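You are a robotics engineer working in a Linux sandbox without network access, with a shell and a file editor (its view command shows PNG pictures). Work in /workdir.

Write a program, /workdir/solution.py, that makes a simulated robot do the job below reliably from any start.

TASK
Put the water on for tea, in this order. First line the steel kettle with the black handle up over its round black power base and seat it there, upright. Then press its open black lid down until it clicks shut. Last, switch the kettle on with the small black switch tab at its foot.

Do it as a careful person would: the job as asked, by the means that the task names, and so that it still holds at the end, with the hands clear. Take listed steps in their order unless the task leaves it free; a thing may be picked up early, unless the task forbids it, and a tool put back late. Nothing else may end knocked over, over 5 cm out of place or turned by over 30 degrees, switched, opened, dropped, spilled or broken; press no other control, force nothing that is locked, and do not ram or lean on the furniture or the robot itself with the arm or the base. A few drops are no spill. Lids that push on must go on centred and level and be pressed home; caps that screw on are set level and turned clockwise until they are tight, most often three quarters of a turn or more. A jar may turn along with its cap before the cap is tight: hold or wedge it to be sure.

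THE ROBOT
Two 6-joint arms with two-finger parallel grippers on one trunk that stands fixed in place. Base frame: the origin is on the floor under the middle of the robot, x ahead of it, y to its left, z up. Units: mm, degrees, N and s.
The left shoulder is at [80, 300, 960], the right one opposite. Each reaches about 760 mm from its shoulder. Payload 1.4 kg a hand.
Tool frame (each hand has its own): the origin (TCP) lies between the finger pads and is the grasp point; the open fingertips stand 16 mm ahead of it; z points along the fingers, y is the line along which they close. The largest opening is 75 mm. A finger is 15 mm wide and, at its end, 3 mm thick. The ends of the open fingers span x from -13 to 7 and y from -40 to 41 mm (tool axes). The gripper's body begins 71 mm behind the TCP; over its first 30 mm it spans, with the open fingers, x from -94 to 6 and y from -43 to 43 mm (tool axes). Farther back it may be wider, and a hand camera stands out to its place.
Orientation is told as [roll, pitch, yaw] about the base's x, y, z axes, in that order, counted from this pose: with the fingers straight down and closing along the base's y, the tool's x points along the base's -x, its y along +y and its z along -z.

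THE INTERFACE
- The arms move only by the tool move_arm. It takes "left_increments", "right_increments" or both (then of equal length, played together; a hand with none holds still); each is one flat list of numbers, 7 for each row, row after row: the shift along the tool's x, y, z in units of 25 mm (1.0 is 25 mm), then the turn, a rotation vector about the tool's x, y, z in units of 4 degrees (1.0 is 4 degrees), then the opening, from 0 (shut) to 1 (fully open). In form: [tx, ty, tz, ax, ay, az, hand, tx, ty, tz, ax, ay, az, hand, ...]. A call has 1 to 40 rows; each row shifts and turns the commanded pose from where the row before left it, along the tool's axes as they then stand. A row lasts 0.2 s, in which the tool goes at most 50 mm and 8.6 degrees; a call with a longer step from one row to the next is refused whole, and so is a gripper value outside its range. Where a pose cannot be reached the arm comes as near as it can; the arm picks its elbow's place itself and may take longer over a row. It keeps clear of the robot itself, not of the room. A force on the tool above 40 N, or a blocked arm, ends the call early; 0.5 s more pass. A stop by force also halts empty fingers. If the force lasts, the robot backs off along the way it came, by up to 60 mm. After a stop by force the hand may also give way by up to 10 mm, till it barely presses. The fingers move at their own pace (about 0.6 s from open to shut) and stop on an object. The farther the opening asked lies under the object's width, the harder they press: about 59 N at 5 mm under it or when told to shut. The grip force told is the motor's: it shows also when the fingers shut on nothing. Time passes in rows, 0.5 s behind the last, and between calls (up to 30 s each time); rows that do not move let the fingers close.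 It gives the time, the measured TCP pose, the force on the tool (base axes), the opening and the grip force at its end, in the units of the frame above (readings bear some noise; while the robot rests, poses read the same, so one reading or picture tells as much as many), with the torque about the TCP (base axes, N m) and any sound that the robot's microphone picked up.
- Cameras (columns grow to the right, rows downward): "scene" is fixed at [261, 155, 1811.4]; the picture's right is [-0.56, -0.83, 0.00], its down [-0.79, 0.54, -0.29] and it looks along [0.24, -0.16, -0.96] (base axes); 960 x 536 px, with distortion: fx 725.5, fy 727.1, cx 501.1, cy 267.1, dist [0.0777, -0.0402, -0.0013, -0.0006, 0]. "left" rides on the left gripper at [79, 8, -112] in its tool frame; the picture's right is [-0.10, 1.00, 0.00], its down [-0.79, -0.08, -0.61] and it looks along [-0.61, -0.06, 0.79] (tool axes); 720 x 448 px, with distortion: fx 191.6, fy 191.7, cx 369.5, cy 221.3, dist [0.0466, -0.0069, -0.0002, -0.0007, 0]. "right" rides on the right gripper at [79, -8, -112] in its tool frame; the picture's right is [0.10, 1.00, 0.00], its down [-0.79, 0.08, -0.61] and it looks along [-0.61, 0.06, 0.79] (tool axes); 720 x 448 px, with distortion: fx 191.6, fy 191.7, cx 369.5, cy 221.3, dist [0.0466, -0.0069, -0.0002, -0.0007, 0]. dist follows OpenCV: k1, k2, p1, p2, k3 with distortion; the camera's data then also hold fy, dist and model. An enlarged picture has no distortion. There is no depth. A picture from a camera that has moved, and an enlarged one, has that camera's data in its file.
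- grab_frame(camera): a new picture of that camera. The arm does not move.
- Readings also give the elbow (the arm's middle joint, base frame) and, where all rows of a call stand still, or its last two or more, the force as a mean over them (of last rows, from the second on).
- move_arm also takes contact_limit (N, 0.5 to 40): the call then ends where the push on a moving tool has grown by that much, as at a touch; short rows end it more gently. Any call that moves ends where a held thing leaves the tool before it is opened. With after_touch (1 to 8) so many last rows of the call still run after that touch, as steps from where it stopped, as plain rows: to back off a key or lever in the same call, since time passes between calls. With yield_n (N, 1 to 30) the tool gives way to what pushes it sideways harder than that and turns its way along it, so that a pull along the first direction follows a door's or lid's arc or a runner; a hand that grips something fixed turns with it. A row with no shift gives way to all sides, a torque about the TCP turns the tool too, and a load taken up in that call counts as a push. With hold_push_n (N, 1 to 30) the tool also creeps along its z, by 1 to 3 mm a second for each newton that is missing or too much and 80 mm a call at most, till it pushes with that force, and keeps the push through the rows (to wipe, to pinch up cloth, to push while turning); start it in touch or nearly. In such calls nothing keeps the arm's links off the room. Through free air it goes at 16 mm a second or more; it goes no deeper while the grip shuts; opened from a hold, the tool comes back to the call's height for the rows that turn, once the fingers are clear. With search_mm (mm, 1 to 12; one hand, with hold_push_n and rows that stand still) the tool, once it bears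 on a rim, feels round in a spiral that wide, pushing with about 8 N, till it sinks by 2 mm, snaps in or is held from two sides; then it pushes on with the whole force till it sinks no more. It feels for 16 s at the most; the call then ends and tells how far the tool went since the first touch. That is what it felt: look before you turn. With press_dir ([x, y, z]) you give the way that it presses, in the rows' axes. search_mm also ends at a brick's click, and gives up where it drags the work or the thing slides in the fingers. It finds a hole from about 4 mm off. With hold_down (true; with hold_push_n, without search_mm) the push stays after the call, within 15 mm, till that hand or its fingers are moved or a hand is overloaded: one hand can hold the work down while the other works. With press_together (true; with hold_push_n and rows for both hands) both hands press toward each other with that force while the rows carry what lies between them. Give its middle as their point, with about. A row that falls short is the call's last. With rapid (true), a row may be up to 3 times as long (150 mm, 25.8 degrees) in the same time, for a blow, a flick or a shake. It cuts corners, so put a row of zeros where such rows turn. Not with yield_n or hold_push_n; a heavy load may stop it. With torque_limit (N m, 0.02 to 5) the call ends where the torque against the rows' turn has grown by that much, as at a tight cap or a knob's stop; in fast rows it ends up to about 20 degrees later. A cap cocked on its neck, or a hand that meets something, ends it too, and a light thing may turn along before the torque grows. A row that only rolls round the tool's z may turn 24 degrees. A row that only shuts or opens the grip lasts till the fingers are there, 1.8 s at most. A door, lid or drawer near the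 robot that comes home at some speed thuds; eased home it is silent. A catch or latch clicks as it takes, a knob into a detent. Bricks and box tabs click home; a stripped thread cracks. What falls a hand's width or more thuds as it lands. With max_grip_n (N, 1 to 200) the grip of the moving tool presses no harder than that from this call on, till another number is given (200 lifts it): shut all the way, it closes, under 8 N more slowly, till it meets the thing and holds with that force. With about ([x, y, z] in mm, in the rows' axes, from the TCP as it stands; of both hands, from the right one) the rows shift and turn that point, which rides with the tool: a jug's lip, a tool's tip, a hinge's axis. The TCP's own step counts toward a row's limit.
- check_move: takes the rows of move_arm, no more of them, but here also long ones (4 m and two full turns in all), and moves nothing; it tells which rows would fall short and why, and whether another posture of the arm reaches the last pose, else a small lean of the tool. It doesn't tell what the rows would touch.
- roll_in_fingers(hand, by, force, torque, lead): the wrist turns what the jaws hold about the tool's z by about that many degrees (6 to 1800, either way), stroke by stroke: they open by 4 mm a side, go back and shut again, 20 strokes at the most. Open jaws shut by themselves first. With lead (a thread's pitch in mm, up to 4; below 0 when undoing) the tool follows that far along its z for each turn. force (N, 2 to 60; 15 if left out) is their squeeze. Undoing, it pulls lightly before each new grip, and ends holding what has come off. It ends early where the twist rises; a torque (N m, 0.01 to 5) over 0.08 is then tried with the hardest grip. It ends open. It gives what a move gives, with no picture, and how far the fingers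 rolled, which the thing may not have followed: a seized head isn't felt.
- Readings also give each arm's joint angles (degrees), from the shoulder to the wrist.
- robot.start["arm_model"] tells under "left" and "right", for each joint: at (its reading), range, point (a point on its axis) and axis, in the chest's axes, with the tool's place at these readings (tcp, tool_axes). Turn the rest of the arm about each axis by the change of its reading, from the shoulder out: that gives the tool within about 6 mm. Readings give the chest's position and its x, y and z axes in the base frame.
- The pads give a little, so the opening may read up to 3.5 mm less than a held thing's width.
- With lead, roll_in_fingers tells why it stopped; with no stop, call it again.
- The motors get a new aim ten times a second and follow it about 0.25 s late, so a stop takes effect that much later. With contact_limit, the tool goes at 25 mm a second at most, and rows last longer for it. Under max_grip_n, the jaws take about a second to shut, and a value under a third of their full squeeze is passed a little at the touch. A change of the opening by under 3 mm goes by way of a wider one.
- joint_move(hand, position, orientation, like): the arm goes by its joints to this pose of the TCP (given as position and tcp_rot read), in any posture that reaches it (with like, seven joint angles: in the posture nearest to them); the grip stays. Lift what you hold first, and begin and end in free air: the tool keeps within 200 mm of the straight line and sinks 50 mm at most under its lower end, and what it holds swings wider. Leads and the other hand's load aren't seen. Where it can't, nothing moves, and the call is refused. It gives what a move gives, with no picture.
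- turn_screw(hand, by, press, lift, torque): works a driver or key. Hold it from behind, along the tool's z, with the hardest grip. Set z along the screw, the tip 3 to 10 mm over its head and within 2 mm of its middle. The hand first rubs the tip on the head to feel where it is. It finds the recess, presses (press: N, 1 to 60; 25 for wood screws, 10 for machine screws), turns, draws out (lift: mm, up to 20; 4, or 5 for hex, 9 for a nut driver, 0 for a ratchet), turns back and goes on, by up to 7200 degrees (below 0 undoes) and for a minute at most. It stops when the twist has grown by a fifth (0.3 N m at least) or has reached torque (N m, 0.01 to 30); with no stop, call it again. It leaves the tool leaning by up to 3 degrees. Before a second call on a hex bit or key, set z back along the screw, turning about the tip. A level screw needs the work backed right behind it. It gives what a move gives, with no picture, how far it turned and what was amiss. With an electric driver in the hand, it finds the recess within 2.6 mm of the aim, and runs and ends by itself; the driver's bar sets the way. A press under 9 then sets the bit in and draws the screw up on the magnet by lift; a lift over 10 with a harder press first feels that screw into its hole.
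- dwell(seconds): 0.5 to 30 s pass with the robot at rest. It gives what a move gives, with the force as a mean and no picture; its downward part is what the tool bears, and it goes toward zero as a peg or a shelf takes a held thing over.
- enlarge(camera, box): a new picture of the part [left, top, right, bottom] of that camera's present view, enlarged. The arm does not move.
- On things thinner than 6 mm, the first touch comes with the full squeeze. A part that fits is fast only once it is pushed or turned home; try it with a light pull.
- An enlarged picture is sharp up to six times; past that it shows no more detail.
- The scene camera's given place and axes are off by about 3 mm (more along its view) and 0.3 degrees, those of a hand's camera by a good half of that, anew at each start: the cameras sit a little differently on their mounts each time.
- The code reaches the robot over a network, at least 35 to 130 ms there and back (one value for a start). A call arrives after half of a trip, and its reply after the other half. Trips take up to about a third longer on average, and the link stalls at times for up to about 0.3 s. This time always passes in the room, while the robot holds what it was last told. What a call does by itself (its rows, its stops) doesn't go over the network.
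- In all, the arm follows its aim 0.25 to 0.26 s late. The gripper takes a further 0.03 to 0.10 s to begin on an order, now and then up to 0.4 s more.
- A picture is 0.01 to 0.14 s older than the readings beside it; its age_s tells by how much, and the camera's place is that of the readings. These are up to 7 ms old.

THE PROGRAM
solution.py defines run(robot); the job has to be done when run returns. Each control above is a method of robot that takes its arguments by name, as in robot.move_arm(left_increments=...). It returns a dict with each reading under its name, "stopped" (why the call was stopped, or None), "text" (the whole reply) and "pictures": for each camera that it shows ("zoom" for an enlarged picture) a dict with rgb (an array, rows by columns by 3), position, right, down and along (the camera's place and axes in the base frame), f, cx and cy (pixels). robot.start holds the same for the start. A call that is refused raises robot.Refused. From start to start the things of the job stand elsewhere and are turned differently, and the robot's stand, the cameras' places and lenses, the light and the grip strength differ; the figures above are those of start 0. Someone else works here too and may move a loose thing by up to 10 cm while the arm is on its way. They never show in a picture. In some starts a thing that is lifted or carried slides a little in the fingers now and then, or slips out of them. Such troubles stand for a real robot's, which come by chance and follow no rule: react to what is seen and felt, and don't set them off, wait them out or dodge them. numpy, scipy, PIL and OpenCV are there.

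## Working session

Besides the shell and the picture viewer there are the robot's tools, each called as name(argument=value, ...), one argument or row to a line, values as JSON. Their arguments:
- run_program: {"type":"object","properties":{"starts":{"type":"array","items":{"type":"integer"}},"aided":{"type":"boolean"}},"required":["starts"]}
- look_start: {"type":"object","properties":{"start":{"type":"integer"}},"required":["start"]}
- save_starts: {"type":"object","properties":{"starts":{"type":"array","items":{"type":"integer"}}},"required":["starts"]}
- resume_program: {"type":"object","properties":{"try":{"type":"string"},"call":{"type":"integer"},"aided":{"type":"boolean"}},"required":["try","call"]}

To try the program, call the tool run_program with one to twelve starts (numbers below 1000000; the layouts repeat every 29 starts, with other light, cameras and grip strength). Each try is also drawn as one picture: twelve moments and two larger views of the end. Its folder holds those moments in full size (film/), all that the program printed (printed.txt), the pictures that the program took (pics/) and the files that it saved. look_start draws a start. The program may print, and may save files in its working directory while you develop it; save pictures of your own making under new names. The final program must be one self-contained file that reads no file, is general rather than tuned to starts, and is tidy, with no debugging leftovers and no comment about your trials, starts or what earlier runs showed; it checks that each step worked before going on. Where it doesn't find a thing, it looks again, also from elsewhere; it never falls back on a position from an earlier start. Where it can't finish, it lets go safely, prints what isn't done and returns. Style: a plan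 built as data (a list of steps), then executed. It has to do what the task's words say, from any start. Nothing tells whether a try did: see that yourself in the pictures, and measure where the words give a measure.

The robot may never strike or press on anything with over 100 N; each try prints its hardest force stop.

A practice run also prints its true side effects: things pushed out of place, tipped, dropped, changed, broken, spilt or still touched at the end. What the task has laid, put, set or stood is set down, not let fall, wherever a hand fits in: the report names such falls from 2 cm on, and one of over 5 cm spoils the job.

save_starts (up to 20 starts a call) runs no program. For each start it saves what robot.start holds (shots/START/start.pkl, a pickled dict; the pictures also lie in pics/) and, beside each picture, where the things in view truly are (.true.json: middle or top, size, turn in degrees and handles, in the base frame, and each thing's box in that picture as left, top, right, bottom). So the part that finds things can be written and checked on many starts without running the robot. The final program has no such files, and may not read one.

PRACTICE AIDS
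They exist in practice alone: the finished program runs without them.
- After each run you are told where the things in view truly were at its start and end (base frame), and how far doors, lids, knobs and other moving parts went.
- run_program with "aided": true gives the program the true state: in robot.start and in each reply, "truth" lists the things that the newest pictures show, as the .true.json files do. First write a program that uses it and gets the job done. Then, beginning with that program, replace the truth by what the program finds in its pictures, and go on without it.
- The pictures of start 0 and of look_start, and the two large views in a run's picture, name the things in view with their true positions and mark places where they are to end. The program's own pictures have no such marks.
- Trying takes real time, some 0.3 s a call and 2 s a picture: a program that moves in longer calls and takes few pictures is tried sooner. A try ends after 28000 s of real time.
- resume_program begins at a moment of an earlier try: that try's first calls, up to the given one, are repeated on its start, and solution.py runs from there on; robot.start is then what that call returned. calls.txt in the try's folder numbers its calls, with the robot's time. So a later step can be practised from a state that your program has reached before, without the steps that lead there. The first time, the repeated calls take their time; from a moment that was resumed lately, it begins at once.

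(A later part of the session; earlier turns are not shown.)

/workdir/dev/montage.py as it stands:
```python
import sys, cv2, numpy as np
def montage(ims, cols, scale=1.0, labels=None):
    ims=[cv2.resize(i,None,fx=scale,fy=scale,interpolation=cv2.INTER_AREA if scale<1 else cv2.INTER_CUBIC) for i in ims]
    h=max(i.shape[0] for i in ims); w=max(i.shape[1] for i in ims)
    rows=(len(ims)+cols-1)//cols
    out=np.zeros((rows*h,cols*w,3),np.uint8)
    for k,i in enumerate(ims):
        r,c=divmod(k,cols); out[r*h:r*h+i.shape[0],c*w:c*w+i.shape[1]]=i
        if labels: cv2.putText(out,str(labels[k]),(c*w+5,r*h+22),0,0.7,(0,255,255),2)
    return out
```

```bash
cd /workdir; ls -R runs/002_start0 | head -60; cat runs/002_start0/calls.txt; cut -c1-700 runs/002_start0/printed.txt | head -50
```

```text
runs/002_start0:
calls.txt
film
film.png
pics
printed.txt
solution.py

runs/002_start0/film:
00_0s.png
01_0s.png
02_0s.png
03_0s.png
04_0s.png
05_0s.png
06_4s.png
07_4s.png
08_4s.png
09_4s.png
10_4s.png
11_4s.png

runs/002_start0/pics:
000_left.json
000_left.png
000_right.json
000_right.png
000_scene.json
000_scene.png
001_zoom.json
001_zoom.png
002_zoom.json
002_zoom.png
003_zoom.json
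003_zoom.png
004_zoom.json
004_zoom.png
007_right.json
007_right.png
1 0.1 s enlarge
2 0.3 s enlarge
3 0.4 s enlarge
4 0.5 s enlarge
5 0.6 s check_move
6 1.9 s move_arm
7 2.0 s grab_frame
8 3.6 s dwell
/workdir/runs/002_start0 ['.link', 'solution.py', 'printed.txt', 'pics'] True
['Refused', 'start']
time_s: 0.0
left_position: [397.4, 299.6, 884.8]
left_tcp_rot: [0.4, -0.1, -0.5]
left_force: [0.0, -0.4, 0.2]
left_ft_torque: [0.0, 0.01, -0.02]
left_finger_gap: 75.0
left_gripper_force: 0.0
left_joint angles: [0.3, 26.8, 0.0, 93.2, 59.9, 90.4, -0.2]
left_elbow: [200.7, 300.4, 1196.0]
right_position: [399.1, -303.5, 884.5]
right_tcp_rot: [-0.5, -0.5, -0.1]
right_force: [0.6, 0.3, 0.5]
right_ft_torque: [0.0, -0.01, -0.01]
right_finger_gap: 75.0
right_gripper_force: 0.0
right_joint angles: [-0.3, 26.7, 0.0, 93.3, 59.5, 90.5, -0.2]
right_elbow: [196.7, -301.5, 1194.8]
chest position: [0.1, 0.0, 960.1]
chest axes: [[1.0, 0.0, 0.0], [0.0, 1.0, 0.0], [0.0, 0.0, 1.0]]
2.57 times; it has an f, cx and cy of its own
{'position': array([ 261. ,  155. , 1811.4]), 'right': array([-0.5636, -0.826 ,  0.    ]), 'down': array([-0.7913,  0.54  , -0.2867]), 'along': array([ 0.2368, -0.1616, -0.958 ]), 'f': 1865.5, 'cx': 457.1, 'cy': 350.5, 'age_s': 0.021, 'rgb': (538, 960, 3)}
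{'position': array([ 261. ,  155. , 1811.4]), 'right': array([-0.5636, -0.826 ,  0.    ]), 'down': array([-0.7913,  0.54  , -0.2867]), 'along': array([ 0.2368, -0.1616, -0.958 ]), 'f': 2795.5, 'cx': 1058.5, 'cy': 219.1, 'age_s': 0.028, 'rgb': (538, 960, 3)}
{'position': array([ 319.5, -310.7,  996. ]), 'right': array([-0.0944,  0.9955, -0.0106]), 'down': array([0.7813, 0.0807, 0.6189]), 'along': array([ 0.6169,  0.0502, -0.7854]), 'f': 365.1, 'cx': 53.0, 'cy': 39.9, 'age_s': 0.042, 'rgb': (450, 720, 3)}
{'stopped': None, 'text': 'every row is in reach', 'every row is in reach': '', 'truth': [{'name': 'kettle', 'centre': [522.0, -43.0, 858.0], 'size': [219.0, 156.0, 196.0], 'yaw': -135.0, 'tilt': 0, 'foot_top_z': [760.0, 956.0], 'handles': [[455.0, -109.0, 873.0]]}, {'name': 'kettle base', 'top': [627.0, 175.0, 777.0], 'size': [20.0, 20.0], 'yaw': -145.0}, {'name': 'kettle lid', 'centre': [507.0, -58.0, 1016.0], 'handles': [[491.0, -73.0, 1036.0]], 'moves': 'turns', 'axis': [0.71, -0.71, 0.0], 'pivot': [500.0, -64.0, 959.0], 'now': 81.8, 'shut_open': [0.0, 82.0]}, {'name': 'kettle switch', 'centre': [436.0, 9.0, 782.0], 'handles': [[431.0, 10.0, 786.0]], 'moves': 'turns', 'axis': [-0.26, -0.
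time_s: 1.9
left_position: [397.4, 299.3, 884.8]
left_tcp_rot: [0.4, -0.1, -0.6]
left_force: [0.5, 0.0, 0.4]
left_ft_torque: [0.05, 0.03, -0.02]
left_finger_gap: 75.0
left_gripper_force: 0.1
left_joint angles: [0.3, 26.8, 0.0, 93.2, 59.9, 90.4, -0.2]
left_elbow: [200.7, 300.4, 1196.0]
right_position: [398.3, -303.6, 954.1]
right_tcp_rot: [-0.5, 0.5, -0.1]
right_force: [0.6, 0.1, -2.6]
right_ft_torque: [-0.01, -0.07, 0.06]
right_finger_gap: 75.0
right_gripper_force: 0.1
right_joint angles: [-0.3, 25.2, 0.0, 79.7, 75.6, 90.5, -0.2]
right_elbow: [191.6, -300.8, 1198.2]
right joints allow a turn about the tool's z of: [120.0, -120.0]
chest position: [0.1, 0.0, 960.1]
chest axes: [[1.0, 0.0, 0.0], [0.0, 1.0, 0.0], [0.0, 0.0, 1.0]]
['stopped', 'text', 'time_s', 'left_position', 'left_tcp_rot', 'left_force', 'left_ft_torque', 'left_finger_gap', 'left_gripper_force', 'left_joint angles', 'left_elbow', 'right_position', 'right_tcp_rot', 'right_force', 'right_ft_torque', 'right_finger_gap', 'right_gripper_force', 'right_joint angles', 'right_elbow', "right joints allow a turn about the tool's z of", 'chest position', 'chest axes', 'truth', 'pictures'] []
taken
['stopped', 'text', 'taken', 'truth', 'pictures'] ['right']
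time_s: 3.6
```

View /workdir/runs/002_start0/pics/001_zoom.png

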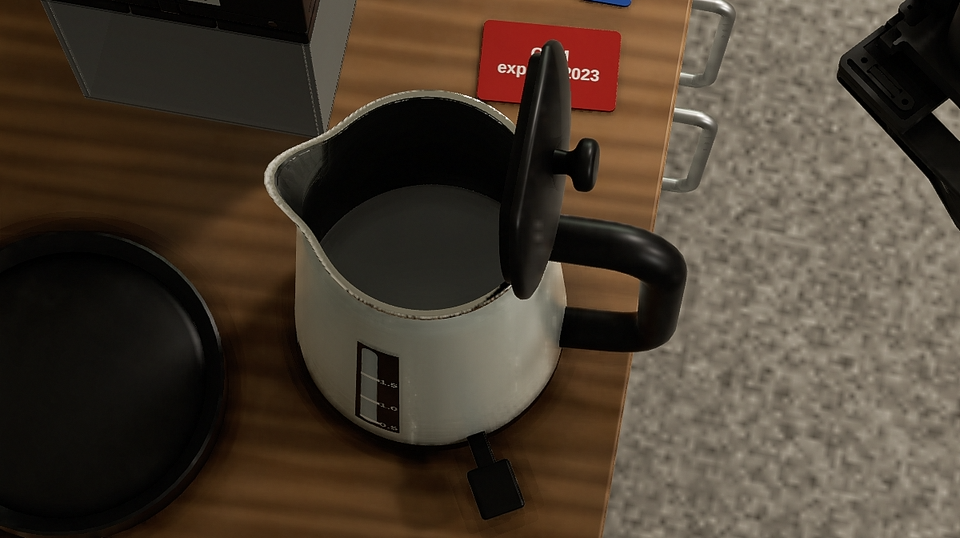

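View /workdir/runs/002_start0/pics/002_zoom.png

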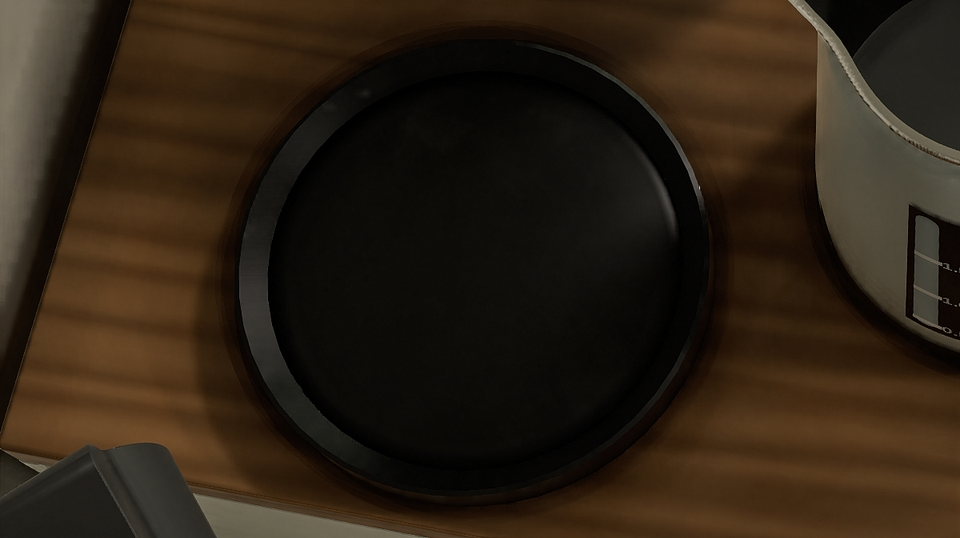

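View /workdir/runs/002_start0/film.png

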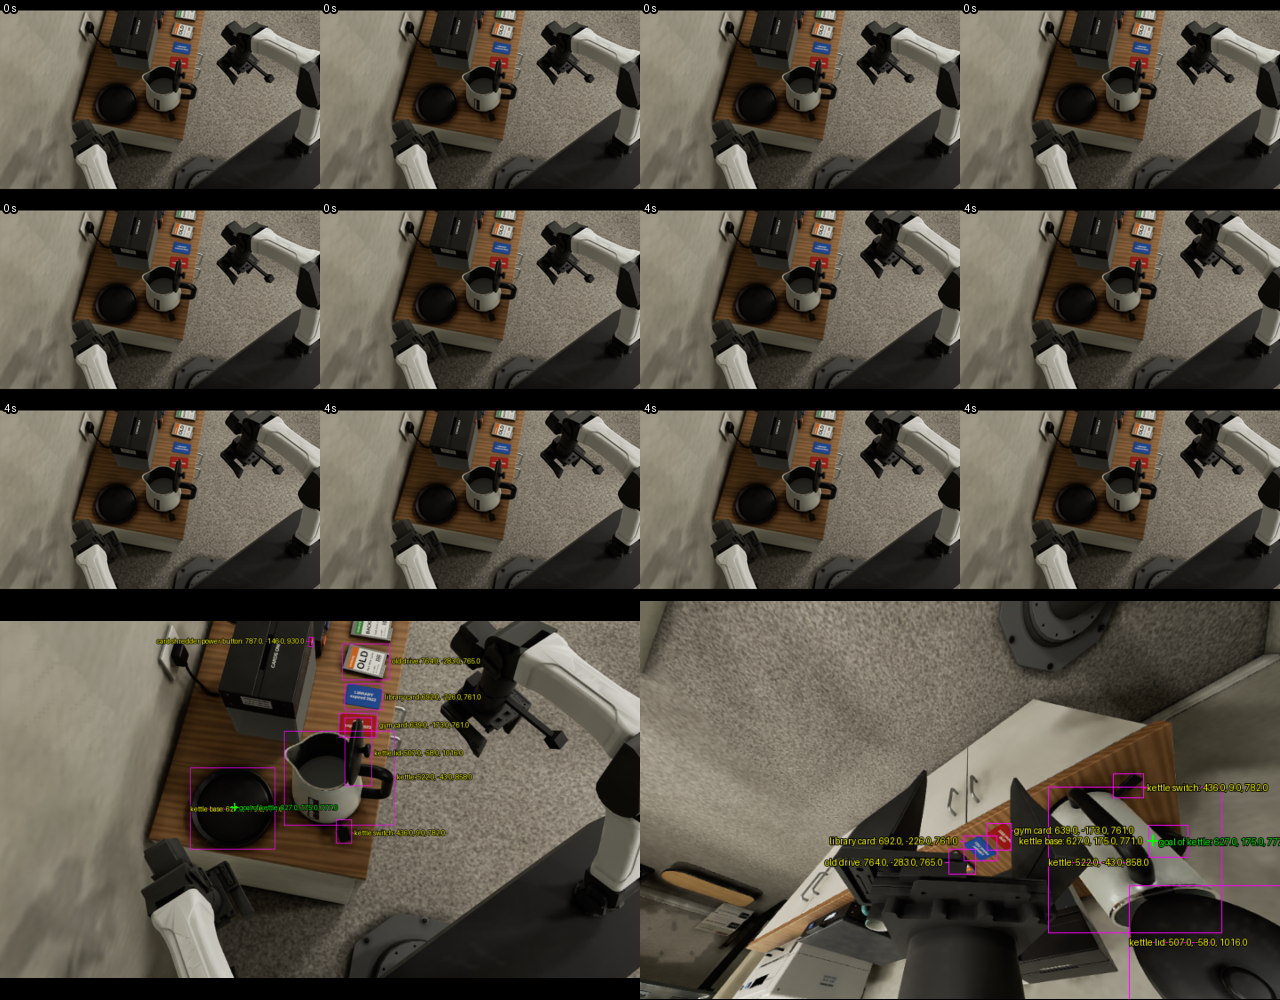

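```bash
cd /workdir; cat > dev/geo.py <<'E'
import json, numpy as np, pickle, sys, os
rows=[]
for i in range(20):
    T={}
    for c in ['left','right','scene']:
        for t in json.load(open(f'shots/{i}/pics/000_{c}.true.json'))['things']:
            T[t['name']+('_top' if 'top' in t else '')]=t
    k=T['kettle'];l=T['kettle lid'];s=T['kettle switch']
    a=np.radians(k['yaw']); R=np.array([[np.cos(a),-np.sin(a),0],[np.sin(a),np.cos(a),0],[0,0,1]])
    o=np.array(k['centre']); o[2]=760
    f=lambda p:R.T@(np.array(p)-o)
    rows.append(np.r_[f(k['handles'][0]),f(l['centre']),f(l['handles'][0]),f(l['pivot']),f(s['centre']),f(s['handles'][0]),f(s['pivot']),R.T@s['axis']])
    p=pickle.load(open(f'shots/{i}/start.pkl','rb'))['pictures']
    print(i,[ (round(p[c]['f']),p[c]['rgb'].shape[:2]) for c in p], np.round(p['scene']['along'],2), np.round(p['right']['position'],0))
    sh=T.get('card shredder')
    if sh: print(sh)
rows=np.array(rows)
for n,m,s in zip(['handle','lidc','lidknob','lidpiv','swc','swh','swpiv','swaxis'],rows.mean(0).reshape(-1,3),rows.std(0).reshape(-1,3)): print(n,m.round(2),s.round(2))
E
python3 dev/geo.py
```

```text
0 [(726, (536, 960)), (192, (448, 720)), (192, (448, 720))] [ 0.24 -0.16 -0.96] [ 320. -310.  996.]
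1 [(726, (536, 960)), (192, (448, 720)), (192, (448, 720))] [ 0.13 -0.12 -0.98] [ 317. -310.  996.]
2 [(726, (536, 960)), (192, (448, 720)), (192, (448, 720))] [ 0.07 -0.29 -0.95] [ 320. -307.  996.]
3 [(726, (536, 960)), (192, (448, 720)), (192, (448, 720))] [ 0.25 -0.25 -0.93] [ 319. -309.  996.]
4 [(726, (536, 960)), (192, (448, 720)), (192, (448, 720))] [ 0.16 -0.33 -0.93] [ 318. -308.  996.]
{'name': 'card shredder', 'centre': [799.0, -120.0, 860.0], 'size': [200.0, 150.0, 200.0], 'yaw': -45.0, 'tilt': 0, 'foot_top_z': [760.0, 960.0], 'box': [260, 48, 418, 255]}
5 [(726, (536, 960)), (192, (448, 720)), (192, (448, 720))] [ 0.19 -0.13 -0.97] [ 320. -310.  996.]
6 [(726, (536, 960)), (192, (448, 720)), (192, (448, 720))] [ 0.11 -0.04 -0.99] [ 319. -308.  996.]
{'name': 'card shredder', 'centre': [799.0, -120.0, 860.0], 'size': [200.0, 150.0, 200.0], 'yaw': -45.0, 'tilt': 0, 'foot_top_z': [760.0, 960.0], 'box': [402, -2, 523, 160]}
7 [(726, (536, 960)), (192, (448, 720)), (192, (448, 720))] [-0.03  0.05 -1.  ] [ 317. -309.  996.]
8 [(726, (536, 960)), (192, (448, 720)), (192, (448, 720))] [ 0.12  0.04 -0.99] [ 320. -306.  995.]
9 [(581, (536, 960)), (192, (448, 720)), (192, (448, 720))] [ 0.1   0.01 -1.  ] [ 318. -310.  996.]
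10 [(726, (536, 960)), (192, (448, 720)), (192, (448, 720))] [ 0.05 -0.13 -0.99] [ 318. -307.  996.]
11 [(726, (536, 960)), (192, (448, 720)), (192, (448, 720))] [-0.06  0.12 -0.99] [ 319. -310.  996.]
{'name': 'card shredder', 'centre': [764.0, -85.0, 860.0], 'size': [200.0, 150.0, 200.0], 'yaw': -45.0, 'tilt': 0, 'foot_top_z': [760.0, 960.0], 'box': [636, 353, 861, 548]}
12 [(726, (536, 960)), (192, (448, 720)), (192, (448, 720))] [ 0.15 -0.23 -0.96] [ 319. -308.  996.]
13 [(726, (536, 960)), (192, (448, 720)), (192, (448, 720))] [ 0.31 -0.16 -0.94] [ 319. -309.  996.]
14 [(578, (536, 960)), (192, (448, 720)), (192, (448, 720))] [ 0.09  0.04 -0.99] [ 318. -308.  996.]
{'name': 'card shredder', 'centre': [799.0, -120.0, 860.0], 'size': [200.0, 150.0, 200.0], 'yaw': -45.0, 'tilt': 0, 'foot_top_z': [760.0, 960.0], 'box': [573, 29, 746, 193]}
15 [(588, (536, 960)), (192, (448, 720)), (192, (448, 720))] [-0.15 -0.07 -0.99] [ 319. -309.  996.]
16 [(726, (536, 960)), (192, (448, 720)), (192, (448, 720))] [ 0.3  -0.28 -0.91] [ 315. -309.  997.]
17 [(726, (536, 960)), (192, (448, 720)), (192, (448, 720))] [ 0.37 -0.12 -0.92] [ 318. -306.  998.]
18 [(726, (536, 960)), (192, (448, 720)), (192, (448, 720))] [-0.03 -0.08 -1.  ] [ 316. -309.  997.]
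19 [(726, (536, 960)), (192, (448, 720)), (192, (448, 720))] [-0.06 -0.1  -0.99] [ 318. -307.  997.]
{'name': 'card shredder', 'centre': [799.0, -120.0, 860.0], 'size': [200.0, 150.0, 200.0], 'yaw': -45.0, 'tilt': 0, 'foot_top_z': [760.0, 960.0], 'box': [194, 247, 359, 363]}
handle [9.367e+01 9.000e-02 1.130e+02] [0.56 0.48 0.  ]
lidc [ 21.76   0.52 256.  ] [0.33 0.4  0.  ]
lidknob [ 4.28e+01 -3.00e-02  2.76e+02] [0.38 0.42 0.  ]
lidpiv [3.006e+01 6.000e-02 1.990e+02] [0.39 0.36 0.  ]
swc [ 24.22 -96.63  22.  ] [0.5  0.45 0.  ]
swh [  26.71 -100.98   26.  ] [0.52 0.44 0.  ]
swpiv [  4.68 -62.75  22.  ] [0.44 0.38 0.  ]
swaxis [0.87 0.5  0.  ] [0. 0. 0.]
```

```bash
cd /workdir; cat > dev/lib.py <<'E'
import numpy as np, cv2, pickle, json
from scipy.spatial.transform import Rotation as Rot
from scipy.optimize import least_squares
np.set_printoptions(precision=1, suppress=True, linewidth=160)
DOWN=np.diag([-1.,1,-1]); Z=np.array([0,0,1.])
def rot(v): return Rot.from_rotvec(np.asarray(v,float),degrees=True).as_matrix()
def rotvec(R): return Rot.from_matrix(R).as_rotvec(degrees=True)
def pose(R,p):
    T=np.eye(4);T[:3,:3]=R;T[:3,3]=p;return T
def inv(T): return pose(T[:3,:3].T,-T[:3,:3].T@T[:3,3])
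def app(T,p): return np.asarray(p,float)@T[:3,:3].T+T[:3,3]
def read_pose(r,h): return pose(Rot.from_euler('xyz',r[h+'_tcp_rot'],degrees=True).as_matrix()@DOWN,r[h+'_position'])
def aim(heading,dip,roll=0):
    "fingers point along heading, dip degrees under the horizontal"
    return rot([0,0,heading])@rot([0,dip-90,0])@DOWN@rot([0,0,roll])
class Kin:
    def __init__(s,start,h):
        m=start['arm_model'][h]; k=[0,1,3,4,5,6]; s.k=k
        s.at=np.array(m['at'])[k]; s.range=np.array(m['range'])[k]
        c=np.array(start['chest position'])
        s.pt=np.array(m['point'])[k]+c; s.ax=np.array(m['axis'])[k]; s.ax/=np.linalg.norm(s.ax,axis=1)[:,None]
        u,_,v=np.linalg.svd(np.array(m['tool_axes']).T)
        s.T0=pose(u@v,np.array(m['tcp'])+c)
    def fk(s,q,full=False):
        T=np.eye(4);P=[];A=[]
        for a,p,d in zip(s.ax,s.pt,q-s.at):
            P.append(app(T,p));A.append(T[:3,:3]@a)
            R=cv2.Rodrigues(a*np.radians(d))[0]; T=T@pose(R,p-R@p)
        T=T@s.T0
        return (T,np.array(P),np.array(A)) if full else T
    def ik(s,T,q=None):
        q=s.at.copy() if q is None else q.copy()
        for it in range(80):
            F,P,A=s.fk(q,True)
            e=np.r_[T[:3,3]-F[:3,3],200*cv2.Rodrigues(T[:3,:3]@F[:3,:3].T)[0].ravel()]
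            if np.linalg.norm(e)<0.1: break
            J=np.vstack([np.cross(A,F[:3,3]-P).T,200*A.T])
            dq=np.degrees(np.linalg.solve(J.T@J+100*np.eye(6),J.T@e))
            dq*=min(1,20/np.abs(dq).max())
            q=np.clip(q+dq,s.range[:,0],s.range[:,1])
        return q,np.linalg.norm(e)
    def margin(s,q): return np.minimum(q-s.range[:,0],s.range[:,1]-q)
def truth(things):
    T={}
    for t in things: T[t['name']+('_top' if 'top' in t else '')]=t
    return T
def shot_truth(i):
    L=[]
    for c in ['left','right','scene']: L+=json.load(open(f'/workdir/shots/{i}/pics/000_{c}.true.json'))['things']
    return truth(L)
def kettle_pose(T):
    k=T['kettle']; R=rot([0,0,k['yaw']]); return pose(R,np.array(k['centre'])-R@[31.5,0,98])
def project(pic,P):
    P=np.asarray(P,float); d=P-np.asarray(pic['position'])
    x,y,z=d@np.asarray(pic['right']),d@np.asarray(pic['down']),d@np.asarray(pic['along'])
    x=x/z;y=y/z
    if 'dist' in pic:
        k1,k2,p1,p2,k3=pic['dist']; r=x*x+y*y; g=1+r*(k1+r*(k2+r*k3))
        x,y=x*g+2*p1*x*y+p2*(r+2*x*x),y*g+p1*(r+2*y*y)+2*p2*x*y
    return np.stack([pic['cx']+pic['f']*x,pic['cy']+pic.get('fy',pic['f'])*y],-1)
def load_pic(path):
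    p=json.load(open(path.replace('.png','.json'))); p['rgb']=cv2.imread(path)[:,:,::-1].copy(); return p
class Arm:
    def __init__(s,robot,h):
        s.robot=robot;s.h=h;s.r=robot.start;s.open=1.0
    @property
    def T(s): return read_pose(s.r,s.h)
    def rows(s,A,B,step=30,turn=6,n=None):
        d=B[:3,3]-A[:3,3]; w=rotvec(A[:3,:3].T@B[:3,:3])
        n=n or max(1,int(np.ceil(max(np.linalg.norm(d)/step,np.linalg.norm(w)/turn))))
        out=[]
        for i in range(n):
            R=A[:3,:3]@rot(w*i/n)
            out.append(np.r_[R.T@d/n/25,w/n/4,s.open])
        return out
    def send(s,rows,**kw):
        for i in range(0,len(rows),40):
            s.r=s.robot.move_arm(**{s.h+'_increments':[float(x) for x in np.ravel(rows[i:i+40])]},**kw)
            if s.r['stopped']: print('STOP',s.r['stopped']); break
        return s.r
    def go(s,B,step=30,turn=6,**kw): return s.send(s.rows(s.T,B,step,turn),**kw)
    def shift(s,d,step=30,**kw):
        B=s.T.copy();B[:3,3]+=d; return s.go(B,step,**kw)
    def grip(s,o,n=5,**kw):
        s.open=o; return s.send([np.r_[np.zeros(6),o]]*n,**kw)
    def show(s,tag=''):
        r=s.r;h=s.h
        print(tag,'t',r['time_s'],'p',r[h+'_position'],'rot',r[h+'_tcp_rot'],'F',r.get(h+'_mean force',r[h+'_force']),'M',r[h+'_ft_torque'],'gap',r[h+'_finger_gap'],r[h+'_gripper_force'],'q',r[h+'_joint angles'], {k:v for k,v in r.items() if 'sound' in k or 'heard' in k})
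E
cat > dev/reach.py <<'E'
import sys; sys.path.insert(0,'/workdir/dev')
from lib import *
for dip in (15,30,45):
  print('dip',dip)
  for i in range(20):
    st=pickle.load(open(f'shots/{i}/start.pkl','rb')); T=shot_truth(i); K=kettle_pose(T); b=np.array(T['kettle base_top']['top'])
    yaw=T['kettle']['yaw']%360
    G=pose(aim(180,dip),[125,0,125])
    s=f'{i:2d} yaw {yaw:.0f} '
    for h in ('left','right'):
        k=Kin(st,h); q,e=k.ik(K@G)
        s+=f'| {h} '+(f'm{k.margin(q).min():3.0f}' if e<1 else ' -- ')
        ok=''
        for y in range(150,251,10):
            q,e=k.ik(pose(rot([0,0,y]),b+[0,0,20])@G)
            ok+=str(min(9,int(k.margin(q).min()/5))) if e<1 else '.'
        s+=' '+ok
    print(s)
E
python3 dev/reach.py
```

```text
dip 15
 0 yaw 225 | left  --  766787430..| right m 30 ...68999998
 1 yaw 225 | left  --  9999975....| right m 22 ...89999997
 2 yaw 184 | left m 27 99999753...| right m 30 ...89999997
 3 yaw 211 | left m 15 999999753..| right m 37 ...........
 4 yaw 193 | left m 18 99999753...| right m 26 ...89999997
 5 yaw 222 | left  --  99999964...| right m 38 .....89996.
 6 yaw 225 | left  --  9999975....| right m 26 ...89999995
 7 yaw 141 | left m 35 9999854....| right m 13 ..699999986
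 8 yaw 225 | left  --  99999853...| right m 36 ....999999.
 9 yaw 229 | left  --  998899643..| right m 35 .....999994
10 yaw 178 | left m 40 99999854...| right m 38 ....799996.
11 yaw 225 | left  --  77788642...| right m 21 ..469999998
12 yaw 213 | left m 13 99999964...| right m 31 .....69993.
13 yaw 225 | left  --  98899753...| right m 35 ...79999998
14 yaw 225 | left  --  98899743...| right m 25 ...79999997
15 yaw 131 | left m 33 998899643..| right  --  .....999993
16 yaw 201 | left m 16 99999864...| right m 30 ....799998.
17 yaw 225 | left  --  998898642..| right m 34 ....7999996
18 yaw 130 | left m 35 99999753...| right  --  ...89999997
19 yaw 149 | left m 30 98889743...| right m 13 ...79999998
dip 30
 0 yaw 225 | left  --  999998760..| right m 41 ....9999999
 1 yaw 225 | left  --  9999987....| right m 33 ....999996.
 2 yaw 184 | left m 38 9999997....| right m 41 ....999997.
 3 yaw 211 | left m 30 99999997...| right m 61 ...........
 4 yaw 193 | left m 32 9999997....| right m 37 ....799996.
 5 yaw 222 | left  --  99999986...| right m 61 ...........
 6 yaw 225 | left  --  9999987....| right m 38 ....899993.
 7 yaw 141 | left m 55 999998.....| right m 28 ..69999999.
 8 yaw 225 | left  --  9999997....| right m 48 .....7997..
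 9 yaw 229 | left  --  999999875..| right m 51 ......465..
10 yaw 178 | left m 48 9999998....| right m 47 ......55...
11 yaw 225 | left  --  99999865...| right m 33 ...89999999
12 yaw 213 | left m 28 99999987...| right m 47 ...........
13 yaw 225 | left  --  99999975...| right m 46 ....999999.
14 yaw 225 | left  --  99999875...| right m 36 ...49999996
15 yaw 131 | left m 44 999999875..| right  --  ......465..
16 yaw 201 | left m 30 99999984...| right m 43 ......673..
17 yaw 225 | left  --  99999986...| right m 46 .....3887..
18 yaw 130 | left m 52 9999997....| right  --  ....999998.
19 yaw 149 | left m 42 99999876...| right m 28 ....9999997
dip 45
 0 yaw 225 | left  --  99999995...| right m 57 .....79997.
 1 yaw 225 | left  --  999998.....| right m 47 ...........
 2 yaw 184 | left m 51 999999.....| right m 56 ...........
 3 yaw 211 | left m 39 99999994...| right m 79 ...........
 4 yaw 193 | left m 46 9999995....| right m 52 ...........
 5 yaw 222 | left  --  9999998....| right m 77 ...........
 6 yaw 225 | left  --  999997.....| right m 53 ...........
 7 yaw 141 | left m 72 99999......| right m 29 ....89997..
 8 yaw 225 | left  --  9999994....| right m 63 ...........
 9 yaw 229 | left  --  99999997...| right m 67 ...........
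10 yaw 178 | left m 59 999998.....| right m 58 ...........
11 yaw 225 | left  --  99999983...| right m 47 ....7999992
12 yaw 213 | left m 29 9999998....| right m 63 ...........
13 yaw 225 | left  --  9999997....| right m 61 ......55...
14 yaw 225 | left  --  9999997....| right m 50 .....6886..
15 yaw 131 | left m 59 99999997...| right  --  ...........
16 yaw 201 | left m 24 9999996....| right m 58 ...........
17 yaw 225 | left  --  99999995...| right m 61 ...........
18 yaw 130 | left m 69 9999995....| right  --  ......2....
19 yaw 149 | left m 58 99999982...| right m 31 .....5887..
```

```bash
cd /workdir; cat > solution.py <<'E'
import sys; sys.path.insert(0,'/workdir/dev')
from lib import *
def run(robot):
    T=truth(robot.start['truth']); K=kettle_pose(T)
    a=Arm(robot,'right'); l=Arm(robot,'left')
    # side view with the left hand
    l.go(K@pose(aim(95,38),[70,-170,150])); l.show('side')
    robot.grab_frame(camera='left')
    robot.enlarge(camera='left',box=[160,60,560,330])
    robot.grab_frame(camera='scene')
    l.go(read_pose(robot.start,'left'))
    G=K@pose(aim(180,30),[125,0,125])
    P=G@pose(np.eye(3),[0,0,-90])
    a.go(P); a.show('pre'); print(P[:3,3], rotvec(P[:3,:3].T@a.T[:3,:3]))
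    robot.grab_frame(camera='right')
    a.go(P); a.show('pre again')
    a.go(G@pose(np.eye(3),[0,0,-40]),step=15); a.show('near')
    robot.grab_frame(camera='right')
    a.go(G,step=10); a.show('at'); print(G[:3,3])
    robot.grab_frame(camera='right')
    robot.grab_frame(camera='scene')
    a.grip(0,6); a.show('shut')
    r=robot.grab_frame(camera='right'); print(truth(r['truth'])['kettle'])
    for i in range(5):
        a.shift([0,0,15],step=5); a.show('lift')
        r=robot.grab_frame(camera='right'); print(truth(r['truth'])['kettle'])
    a.grip(0,15); a.show('hold')
    r=robot.grab_frame(camera='scene'); print(truth(r['truth'])['kettle'])
E
```

```text
(no output)
```

run_program(
  starts=[0],
  aided=true,
)

```text
start 0: the program ran to its end; ended at 27 s after 27 calls; force stops 0; side effects: kettle is still touched; picture: runs/003_start0/film.png
truly, at the start (base frame, mm): kettle middle [522.0, -43.0, 858.0], turned -135.0 degrees; kettle base top [627.0, 175.0, 777.0], turned -145.0 degrees; kettle lid middle [507.0, -58.0, 1016.0], turned to 81.8 degrees (shut 0.0, open 82.0); kettle switch middle [436.0, 9.0, 782.0], turned to 0.0 degrees (shut 0.0, open 14.0); kettle base middle [627.0, 175.0, 771.0], turned -55.0 degrees; gym card middle [639.0, -173.0, 761.0], turned -130.0 degrees; library card middle [692.0, -226.0, 761.0], turned -135.0 degrees; old drive middle [764.0, -283.0, 765.0], turned -50.0 degrees; card shredder power button middle [787.0, -146.0, 930.0], slid to -0.0 (shut 0.0, open 2.0)
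truly, at the end (base frame, mm): kettle middle [503.0, -63.0, 858.0], turned -132.0 degrees; kettle base top [627.0, 175.0, 777.0], turned -145.0 degrees; kettle lid middle [488.0, -79.0, 1016.0], turned to 81.8 degrees (shut 0.0, open 82.0); kettle switch middle [415.0, -16.0, 782.0], turned to -0.0 degrees (shut 0.0, open 14.0); gym card middle [639.0, -173.0, 761.0], turned -130.0 degrees; kettle base middle [627.0, 175.0, 771.0], turned -55.0 degrees; library card middle [692.0, -226.0, 761.0], turned -135.0 degrees; card shredder power button middle [787.0, -146.0, 930.0], slid to -0.0 (shut 0.0, open 2.0); card shredder middle [799.0, -49.0, 860.0], turned -45.0 degrees; old drive middle [764.0, -283.0, 765.0], turned -50.0 degrees; drive dock erase button middle [858.0, -224.0, 785.0], slid to -0.0 (shut 0.0, open 2.0)
truly, parts that move: kettle lid turns from 0 (shut) to 82 (open) degrees: 81.8 at the start, 81.8 to 81.9 on the way, 81.8 at the end; kettle switch turns from 0 (shut) to 14 (open) degrees: 0 at the start, 0 to 0 on the way, -0 at the end; card shredder power button slides from 0 (shut) to 2 (open) mm: -0 at the start, -0 to -0 on the way, -0 at the end; drive dock erase button slides from 0 (shut) to 2 (open) mm: -0 at the start, -0 to -0 on the way, -0 at the end
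 2.3] M [-0.04, 0.11, 0.11] gap 75.0 0.1 q [18.6, 12.8, 0.0, 133.1, -23.6, 67.4, -13.8] {}
[ 455.9 -109.1  885. ]
shut t 15.9 p [455.7, -105.1, 887.7] rot [1.3, -60.5, 44.7] F [-2.47, -1.6, 2.19] M [0.08, 0.09, 0.1] gap 22.8 58.8 q [18.8, 13.0, 0.0, 133.1, -23.5, 66.5, -13.6] {}
{'name': 'kettle', 'centre': [524.0, -45.0, 858.0], 'size': [219.0, 156.0, 196.0], 'yaw': -133.0, 'tilt': 0, 'foot_top_z': [760.0, 956.0], 'handles': [[460.0, -113.0, 873.0]]}
lift t 17.5 p [455.9, -106.1, 889.3] rot [1.5, -59.7, 44.3] F [3.2, 1.2, -7.1] M [0.24, -0.25, 0.1] gap 22.8 59.2 q [18.8, 12.7, 0.0, 132.2, -21.5, 66.7, -13.7] {}
{'name': 'kettle', 'centre': [523.0, -45.0, 858.0], 'size': [219.0, 156.0, 196.0], 'yaw': -133.0, 'tilt': 0, 'foot_top_z': [760.0, 956.0], 'handles': [[460.0, -114.0, 873.0]]}
lift t 18.9 p [449.5, -111.6, 889.3] rot [2.0, -56.8, 43.4] F [4.9, 2.0, -10.8] M [0.12, -0.36, 0.04] gap 22.8 59.2 q [18.7, 11.1, 0.0, 131.4, -16.3, 67.7, -14.3] {}
{'name': 'kettle', 'centre': [515.0, -52.0, 858.0], 'size': [219.0, 156.0, 196.0], 'yaw': -133.0, 'tilt': 0, 'foot_top_z': [760.0, 956.0], 'handles': [[451.0, -120.0, 873.0]]}
lift t 20.2 p [444.6, -115.3, 896.6] rot [2.8, -54.9, 42.2] F [1.9, 1.5, -12.9] M [0.04, -0.37, 0.13] gap 22.8 59.4 q [18.7, 9.2, 0.0, 130.2, -11.1, 68.2, -14.3] {}
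{'name': 'kettle', 'centre': [510.0, -55.0, 862.0], 'size': [219.0, 156.0, 196.0], 'yaw': -134.0, 'tilt': 2, 'foot_top_z': [759.0, 964.0], 'handles': [[446.0, -122.0, 880.0]]}
lift t 21.6 p [450.5, -111.4, 933.0] rot [1.5, -57.7, 43.7] F [-0.7, -0.5, 0.0] M [0.02, 0.01, 0.13] gap 22.5 58.9 q [18.7, 5.3, 0.0, 127.1, -7.2, 67.7, -14.1] {}
{'name': 'kettle', 'centre': [504.0, -62.0, 858.0], 'size': [219.0, 156.0, 196.0], 'yaw': -132.0, 'tilt': 0, 'foot_top_z': [760.0, 956.0], 'handles': [[441.0, -131.0, 873.0]]}
lift t 22.9 p [449.0, -112.7, 934.0] rot [1.7, -56.5, 43.5] F [2.1, 1.2, -6.5] M [-0.03, -0.29, 0.08] gap 22.5 59.3 q [18.8, 5.1, 0.0, 126.1, -4.7, 67.9, -14.5] {}
{'name': 'kettle', 'centre': [503.0, -63.0, 858.0], 'size': [219.0, 156.0, 196.0], 'yaw': -132.0, 'tilt': 0, 'foot_top_z': [760.0, 956.0], 'handles': [[440.0, -132.0, 873.0]]}
hold t 26.7 p [448.9, -112.8, 933.9] rot [1.7, -56.4, 43.5] F [2.67, 1.48, -6.24] M [0.01, -0.28, 0.09] gap 22.5 58.6 q [18.8, 5.1, 0.0, 126.0, -4.5, 68.0, -14.5] {}
{'name': 'kettle', 'centre': [503.0, -63.0, 858.0], 'size': [219.0, 156.0, 196.0], 'yaw': -132.0, 'tilt': 0, 'foot_top_z': [760.0, 956.0], 'handles': [[440.0, -132.0, 873.0]]}
```

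```bash
cd /workdir; cut -c1-230 runs/003_start0/printed.txt | head -8; ls runs/003_start0/pics/*.png; cat > dev/mp.py <<'E'
import sys; sys.path.insert(0,'/workdir/dev')
from montage import *
import glob
# mp.py run cols scale names...
run=glob.glob(f'/workdir/runs/{sys.argv[1]}*')[0]; cols=int(sys.argv[2]); sc=float(sys.argv[3])
ims=[];lab=[]
for n in sys.argv[4:]:
    for f in sorted(glob.glob(f'{run}/pics/{n}*.png')):
        i=cv2.imread(f)
        if 'left' in f or 'right' in f: i=i[::-1,::-1]
        i=(255*(i/255.)**0.7).astype(np.uint8)
        ims.append(i);lab.append(f.split('/')[-1][:-4])
cv2.imwrite('/workdir/view/mp.png',montage(ims,cols,sc,lab))
E
python3 dev/mp.py 003 2 1 002 003 007 010 012 015 021 023
```

```text
side t 2.9 p [374.9, 49.7, 912.4] rot [-1.1, -52.0, -39.1] F [4.0, -2.2, 0.2] M [0.02, 0.08, -0.08] gap 75.0 0.0 q [37.7, 0.7, 0.0, 133.8, -6.5, 87.8, -0.9] {}
pre t 9.4 p [401.4, -166.7, 928.1] rot [1.0, -59.2, 43.1] F [6.6, -1.2, -0.4] M [-0.01, 0.11, -0.04] gap 75.0 0.0 q [10.8, -8.2, 0.0, 142.2, -8.4, 61.7, -18.1] {}
[ 400.8 -164.2  930. ] [0.6 0.8 1. ]
pre again t 10.3 p [401.1, -164.4, 929.2] rot [-0.1, -59.9, 45.4] F [4.6, 0.1, 0.1] M [-0.03, 0.1, -0.01] gap 75.0 0.0 q [11.0, -8.3, 0.0, 142.5, -9.2, 60.8, -19.0] {}
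near t 11.7 p [426.3, -131.8, 906.8] rot [-0.7, -60.3, 46.6] F [-2.8, -1.8, 0.0] M [0.03, 0.07, 0.08] gap 75.0 0.1 q [16.0, 2.6, 0.0, 139.3, -18.5, 64.3, -16.3] {}
at t 13.4 p [458.7, -109.0, 888.5] rot [-0.4, -60.5, 45.2] F [-0.6, -2.0, 2.3] M [-0.04, 0.11, 0.11] gap 75.0 0.1 q [18.6, 12.8, 0.0, 133.1, -23.6, 67.4, -13.8] {}
[ 455.9 -109.1  885. ]
shut t 15.9 p [455.7, -105.1, 887.7] rot [1.3, -60.5, 44.7] F [-2.47, -1.6, 2.19] M [0.08, 0.09, 0.1] gap 22.8 58.8 q [18.8, 13.0, 0.0, 133.1, -23.5, 66.5, -13.6] {}
runs/003_start0/pics/000_left.png
runs/003_start0/pics/000_right.png
runs/003_start0/pics/000_scene.png
runs/003_start0/pics/002_left.png
runs/003_start0/pics/003_zoom.png
runs/003_start0/pics/004_scene.png
runs/003_start0/pics/008_right.png
runs/003_start0/pics/011_right.png
runs/003_start0/pics/013_right.png
runs/003_start0/pics/014_scene.png
runs/003_start0/pics/016_right.png
runs/003_start0/pics/018_right.png
runs/003_start0/pics/021_right.png
runs/003_start0/pics/023_right.png
runs/003_start0/pics/025_right.png
runs/003_start0/pics/027_right.png
runs/003_start0/pics/030_scene.png
```

View /workdir/view/mp.png

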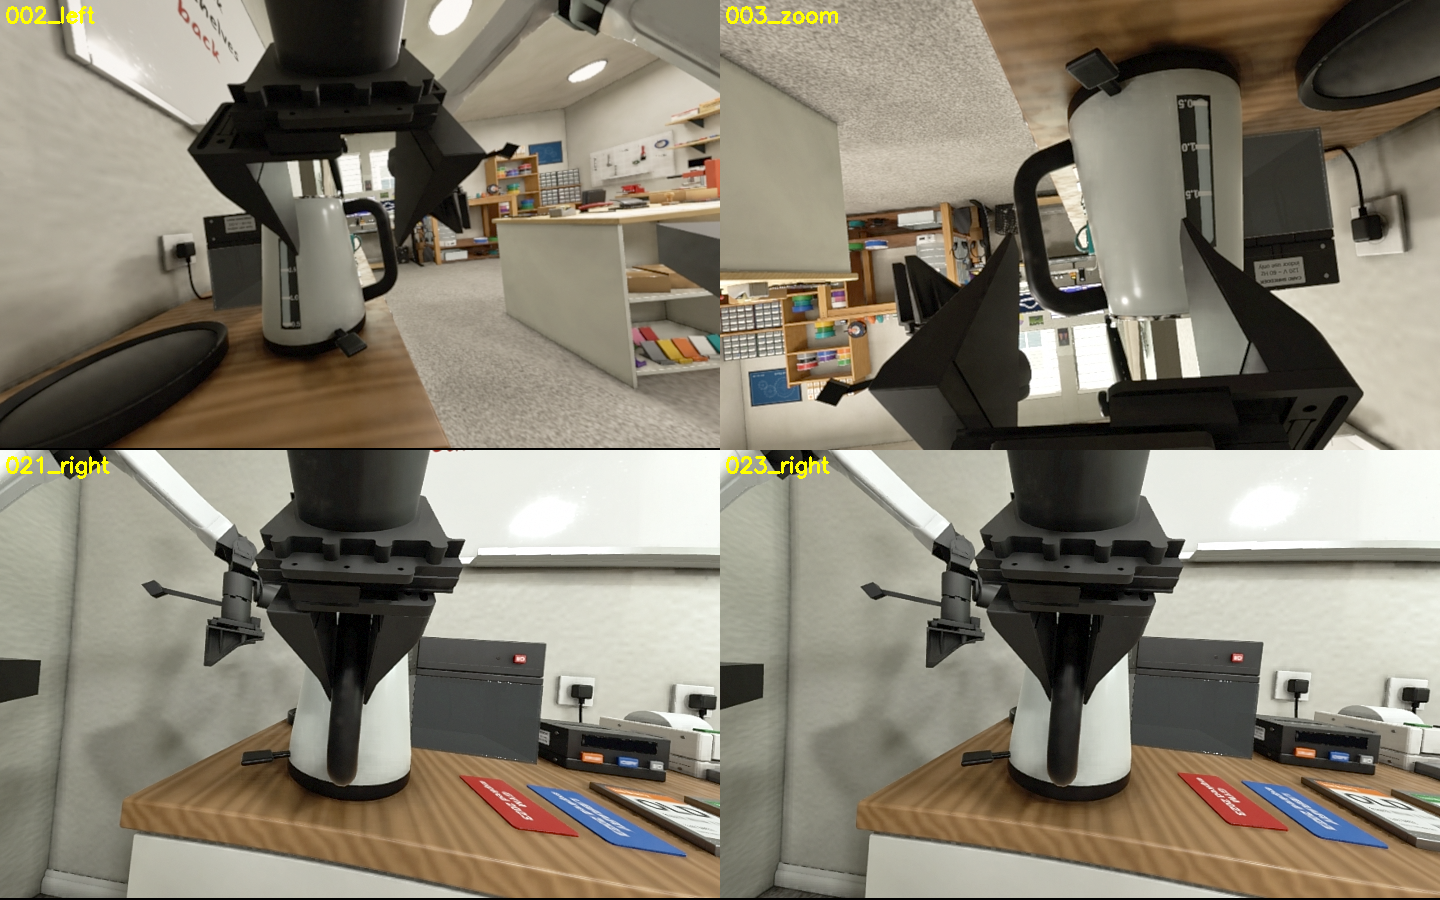

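```bash
cd /workdir; python3 dev/mp.py 003 2 1 008 013 025 027
```

```text
(no output)
```

View /workdir/view/mp.png

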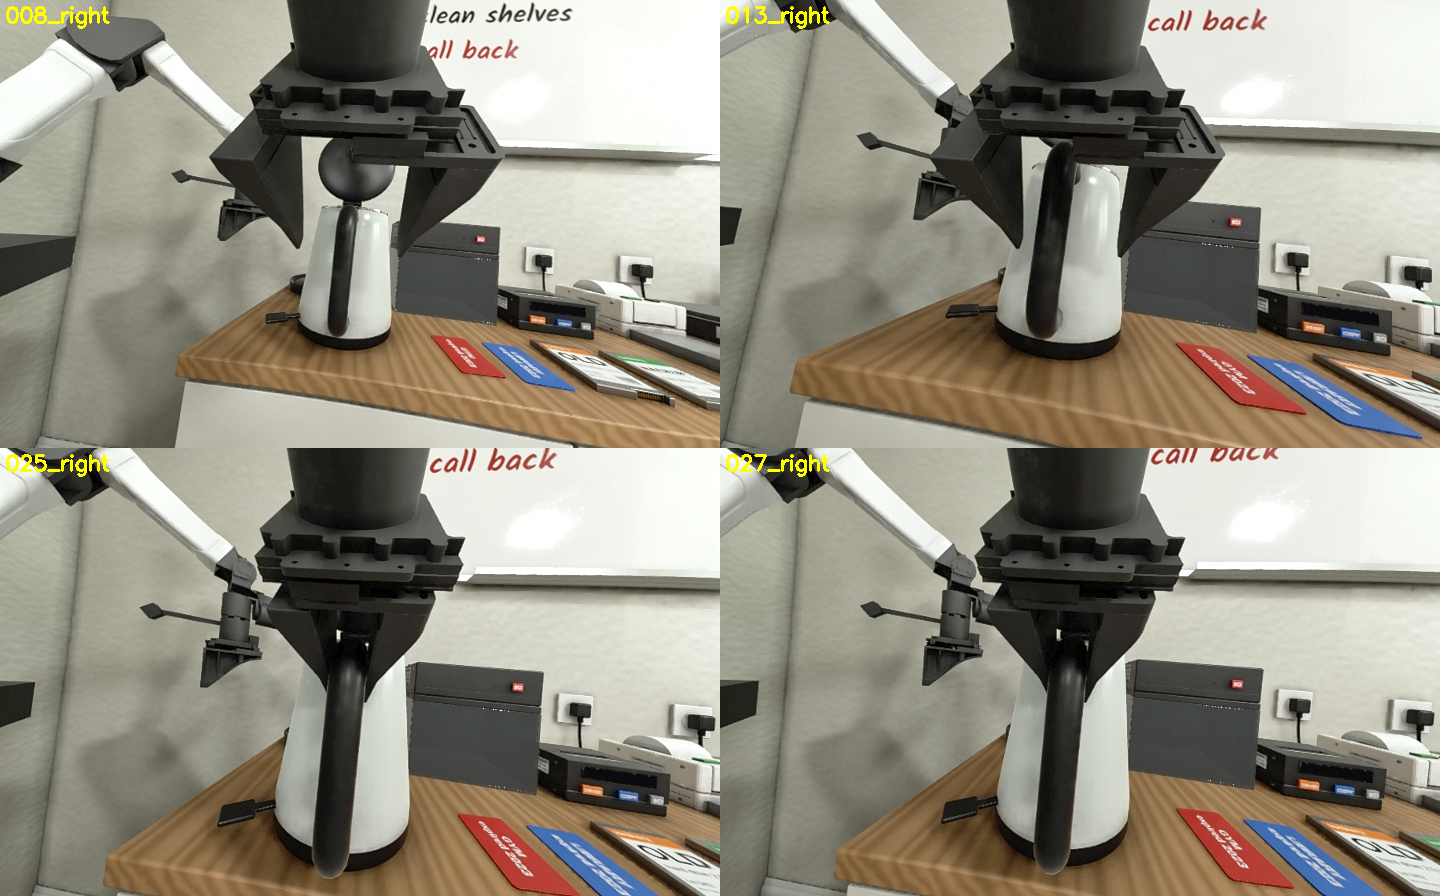

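```bash
cd /workdir; cat >> dev/lib.py <<'E'
def kettle_pose6(T):
    k=T['kettle']; M=[[31.5,0,98],[125.2,0,113]]; P=[k['centre'],k['handles'][0]]
    if 'kettle lid' in T: M.append([61.6,0,199]); P.append(T['kettle lid']['pivot'])
    if 'kettle switch' in T: M.append([36.23,-62.75,22]); P.append(T['kettle switch']['pivot'])
    M=np.array(M);P=np.array(P)
    if len(M)<3: return kettle_pose(T)
    R=Rot.align_vectors(P-P.mean(0),M-M.mean(0))[0].as_matrix()
    return pose(R,P.mean(0)-R@M.mean(0))
def kdesc(K):
    e=Rot.from_matrix(K[:3,:3]).as_euler('xyz',degrees=True)
    return f'foot {K[:3,3]} rpy {e}'
class CArm(Arm):
    "tracks the commanded pose"
    def __init__(s,robot,h):
        super().__init__(robot,h); s.C=s.T.copy(); s.kin=Kin(robot.start,h); s.log=[]
    def cmd(s,B,step=30,turn=6,n=None,**kw):
        r=s.send(s.rows(s.C,B,step,turn,n),**kw); s.C=B.copy(); s.log.append((s.C.copy(),{k:v for k,v in r.items() if k!='pictures'})); return r
    @property
    def q(s): return np.array(s.r[s.h+'_joint angles'])[s.kin.k]
    def brief(s,tag=''):
        r=s.r;h=s.h; qc,e=s.kin.ik(s.C,s.q); qm,_=s.kin.ik(s.T,s.q)
        print(tag,'t',r['time_s'],'dp',s.T[:3,3]-s.C[:3,3],'dq',qm-qc,'F',np.array(r.get(h+'_mean force',r[h+'_force'])),'M',r[h+'_ft_torque'],'gap',r[h+'_finger_gap'],r['stopped'] or '')
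E
cat > solution.py <<'E'
import sys; sys.path.insert(0,'/workdir/dev')
from lib import *
def run(robot):
    T=truth(robot.start['truth']); K=kettle_pose(T)
    a=CArm(robot,'right')
    G=K@pose(aim(180,25),[100,0,135])
    P=G@pose(np.eye(3),[0,0,-110])
    a.cmd(P); a.brief('pre')
    r=robot.grab_frame(camera='scene'); K2=kettle_pose(truth(r['truth'])); print(kdesc(K),kdesc(K2)); K=K2
    G=K@pose(aim(180,25),[100,0,135])
    a.cmd(G@pose(np.eye(3),[0,0,-110]))
    a.cmd(G,step=15); a.brief('at')
    a.grip(0,6); a.brief('shut')
    r=robot.grab_frame(camera='right'); print(kdesc(kettle_pose6(truth(r['truth']))))
    for i in range(1,13):
        C=G.copy(); C[2,3]+=8*i; C[:3,:3]=C[:3,:3]@rot([0,-min(i,8)*1.2,0])
        r=a.cmd(C,step=4); a.brief(f'lift{i}')
        k=kettle_pose6(truth(r['truth'])); print('     ',kdesc(k),'| tcp in kettle',(inv(k)@a.T)[:3,3], rotvec((inv(k)@a.T)[:3,:3].T@aim(180,25)))
    for i in range(3):
        r=a.cmd(C,n=5); a.brief('hold')
        k=kettle_pose6(truth(r['truth'])); print('     ',kdesc(k),'| tcp in kettle',(inv(k)@a.T)[:3,3], rotvec((inv(k)@a.T)[:3,:3].T@aim(180,25)))
    r=robot.grab_frame(camera='right'); print(kdesc(kettle_pose6(truth(r['truth']))))
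    robot.grab_frame(camera='scene')
    pickle.dump(a.log,open('log.pkl','wb'))
E
```

```text
(no output)
```

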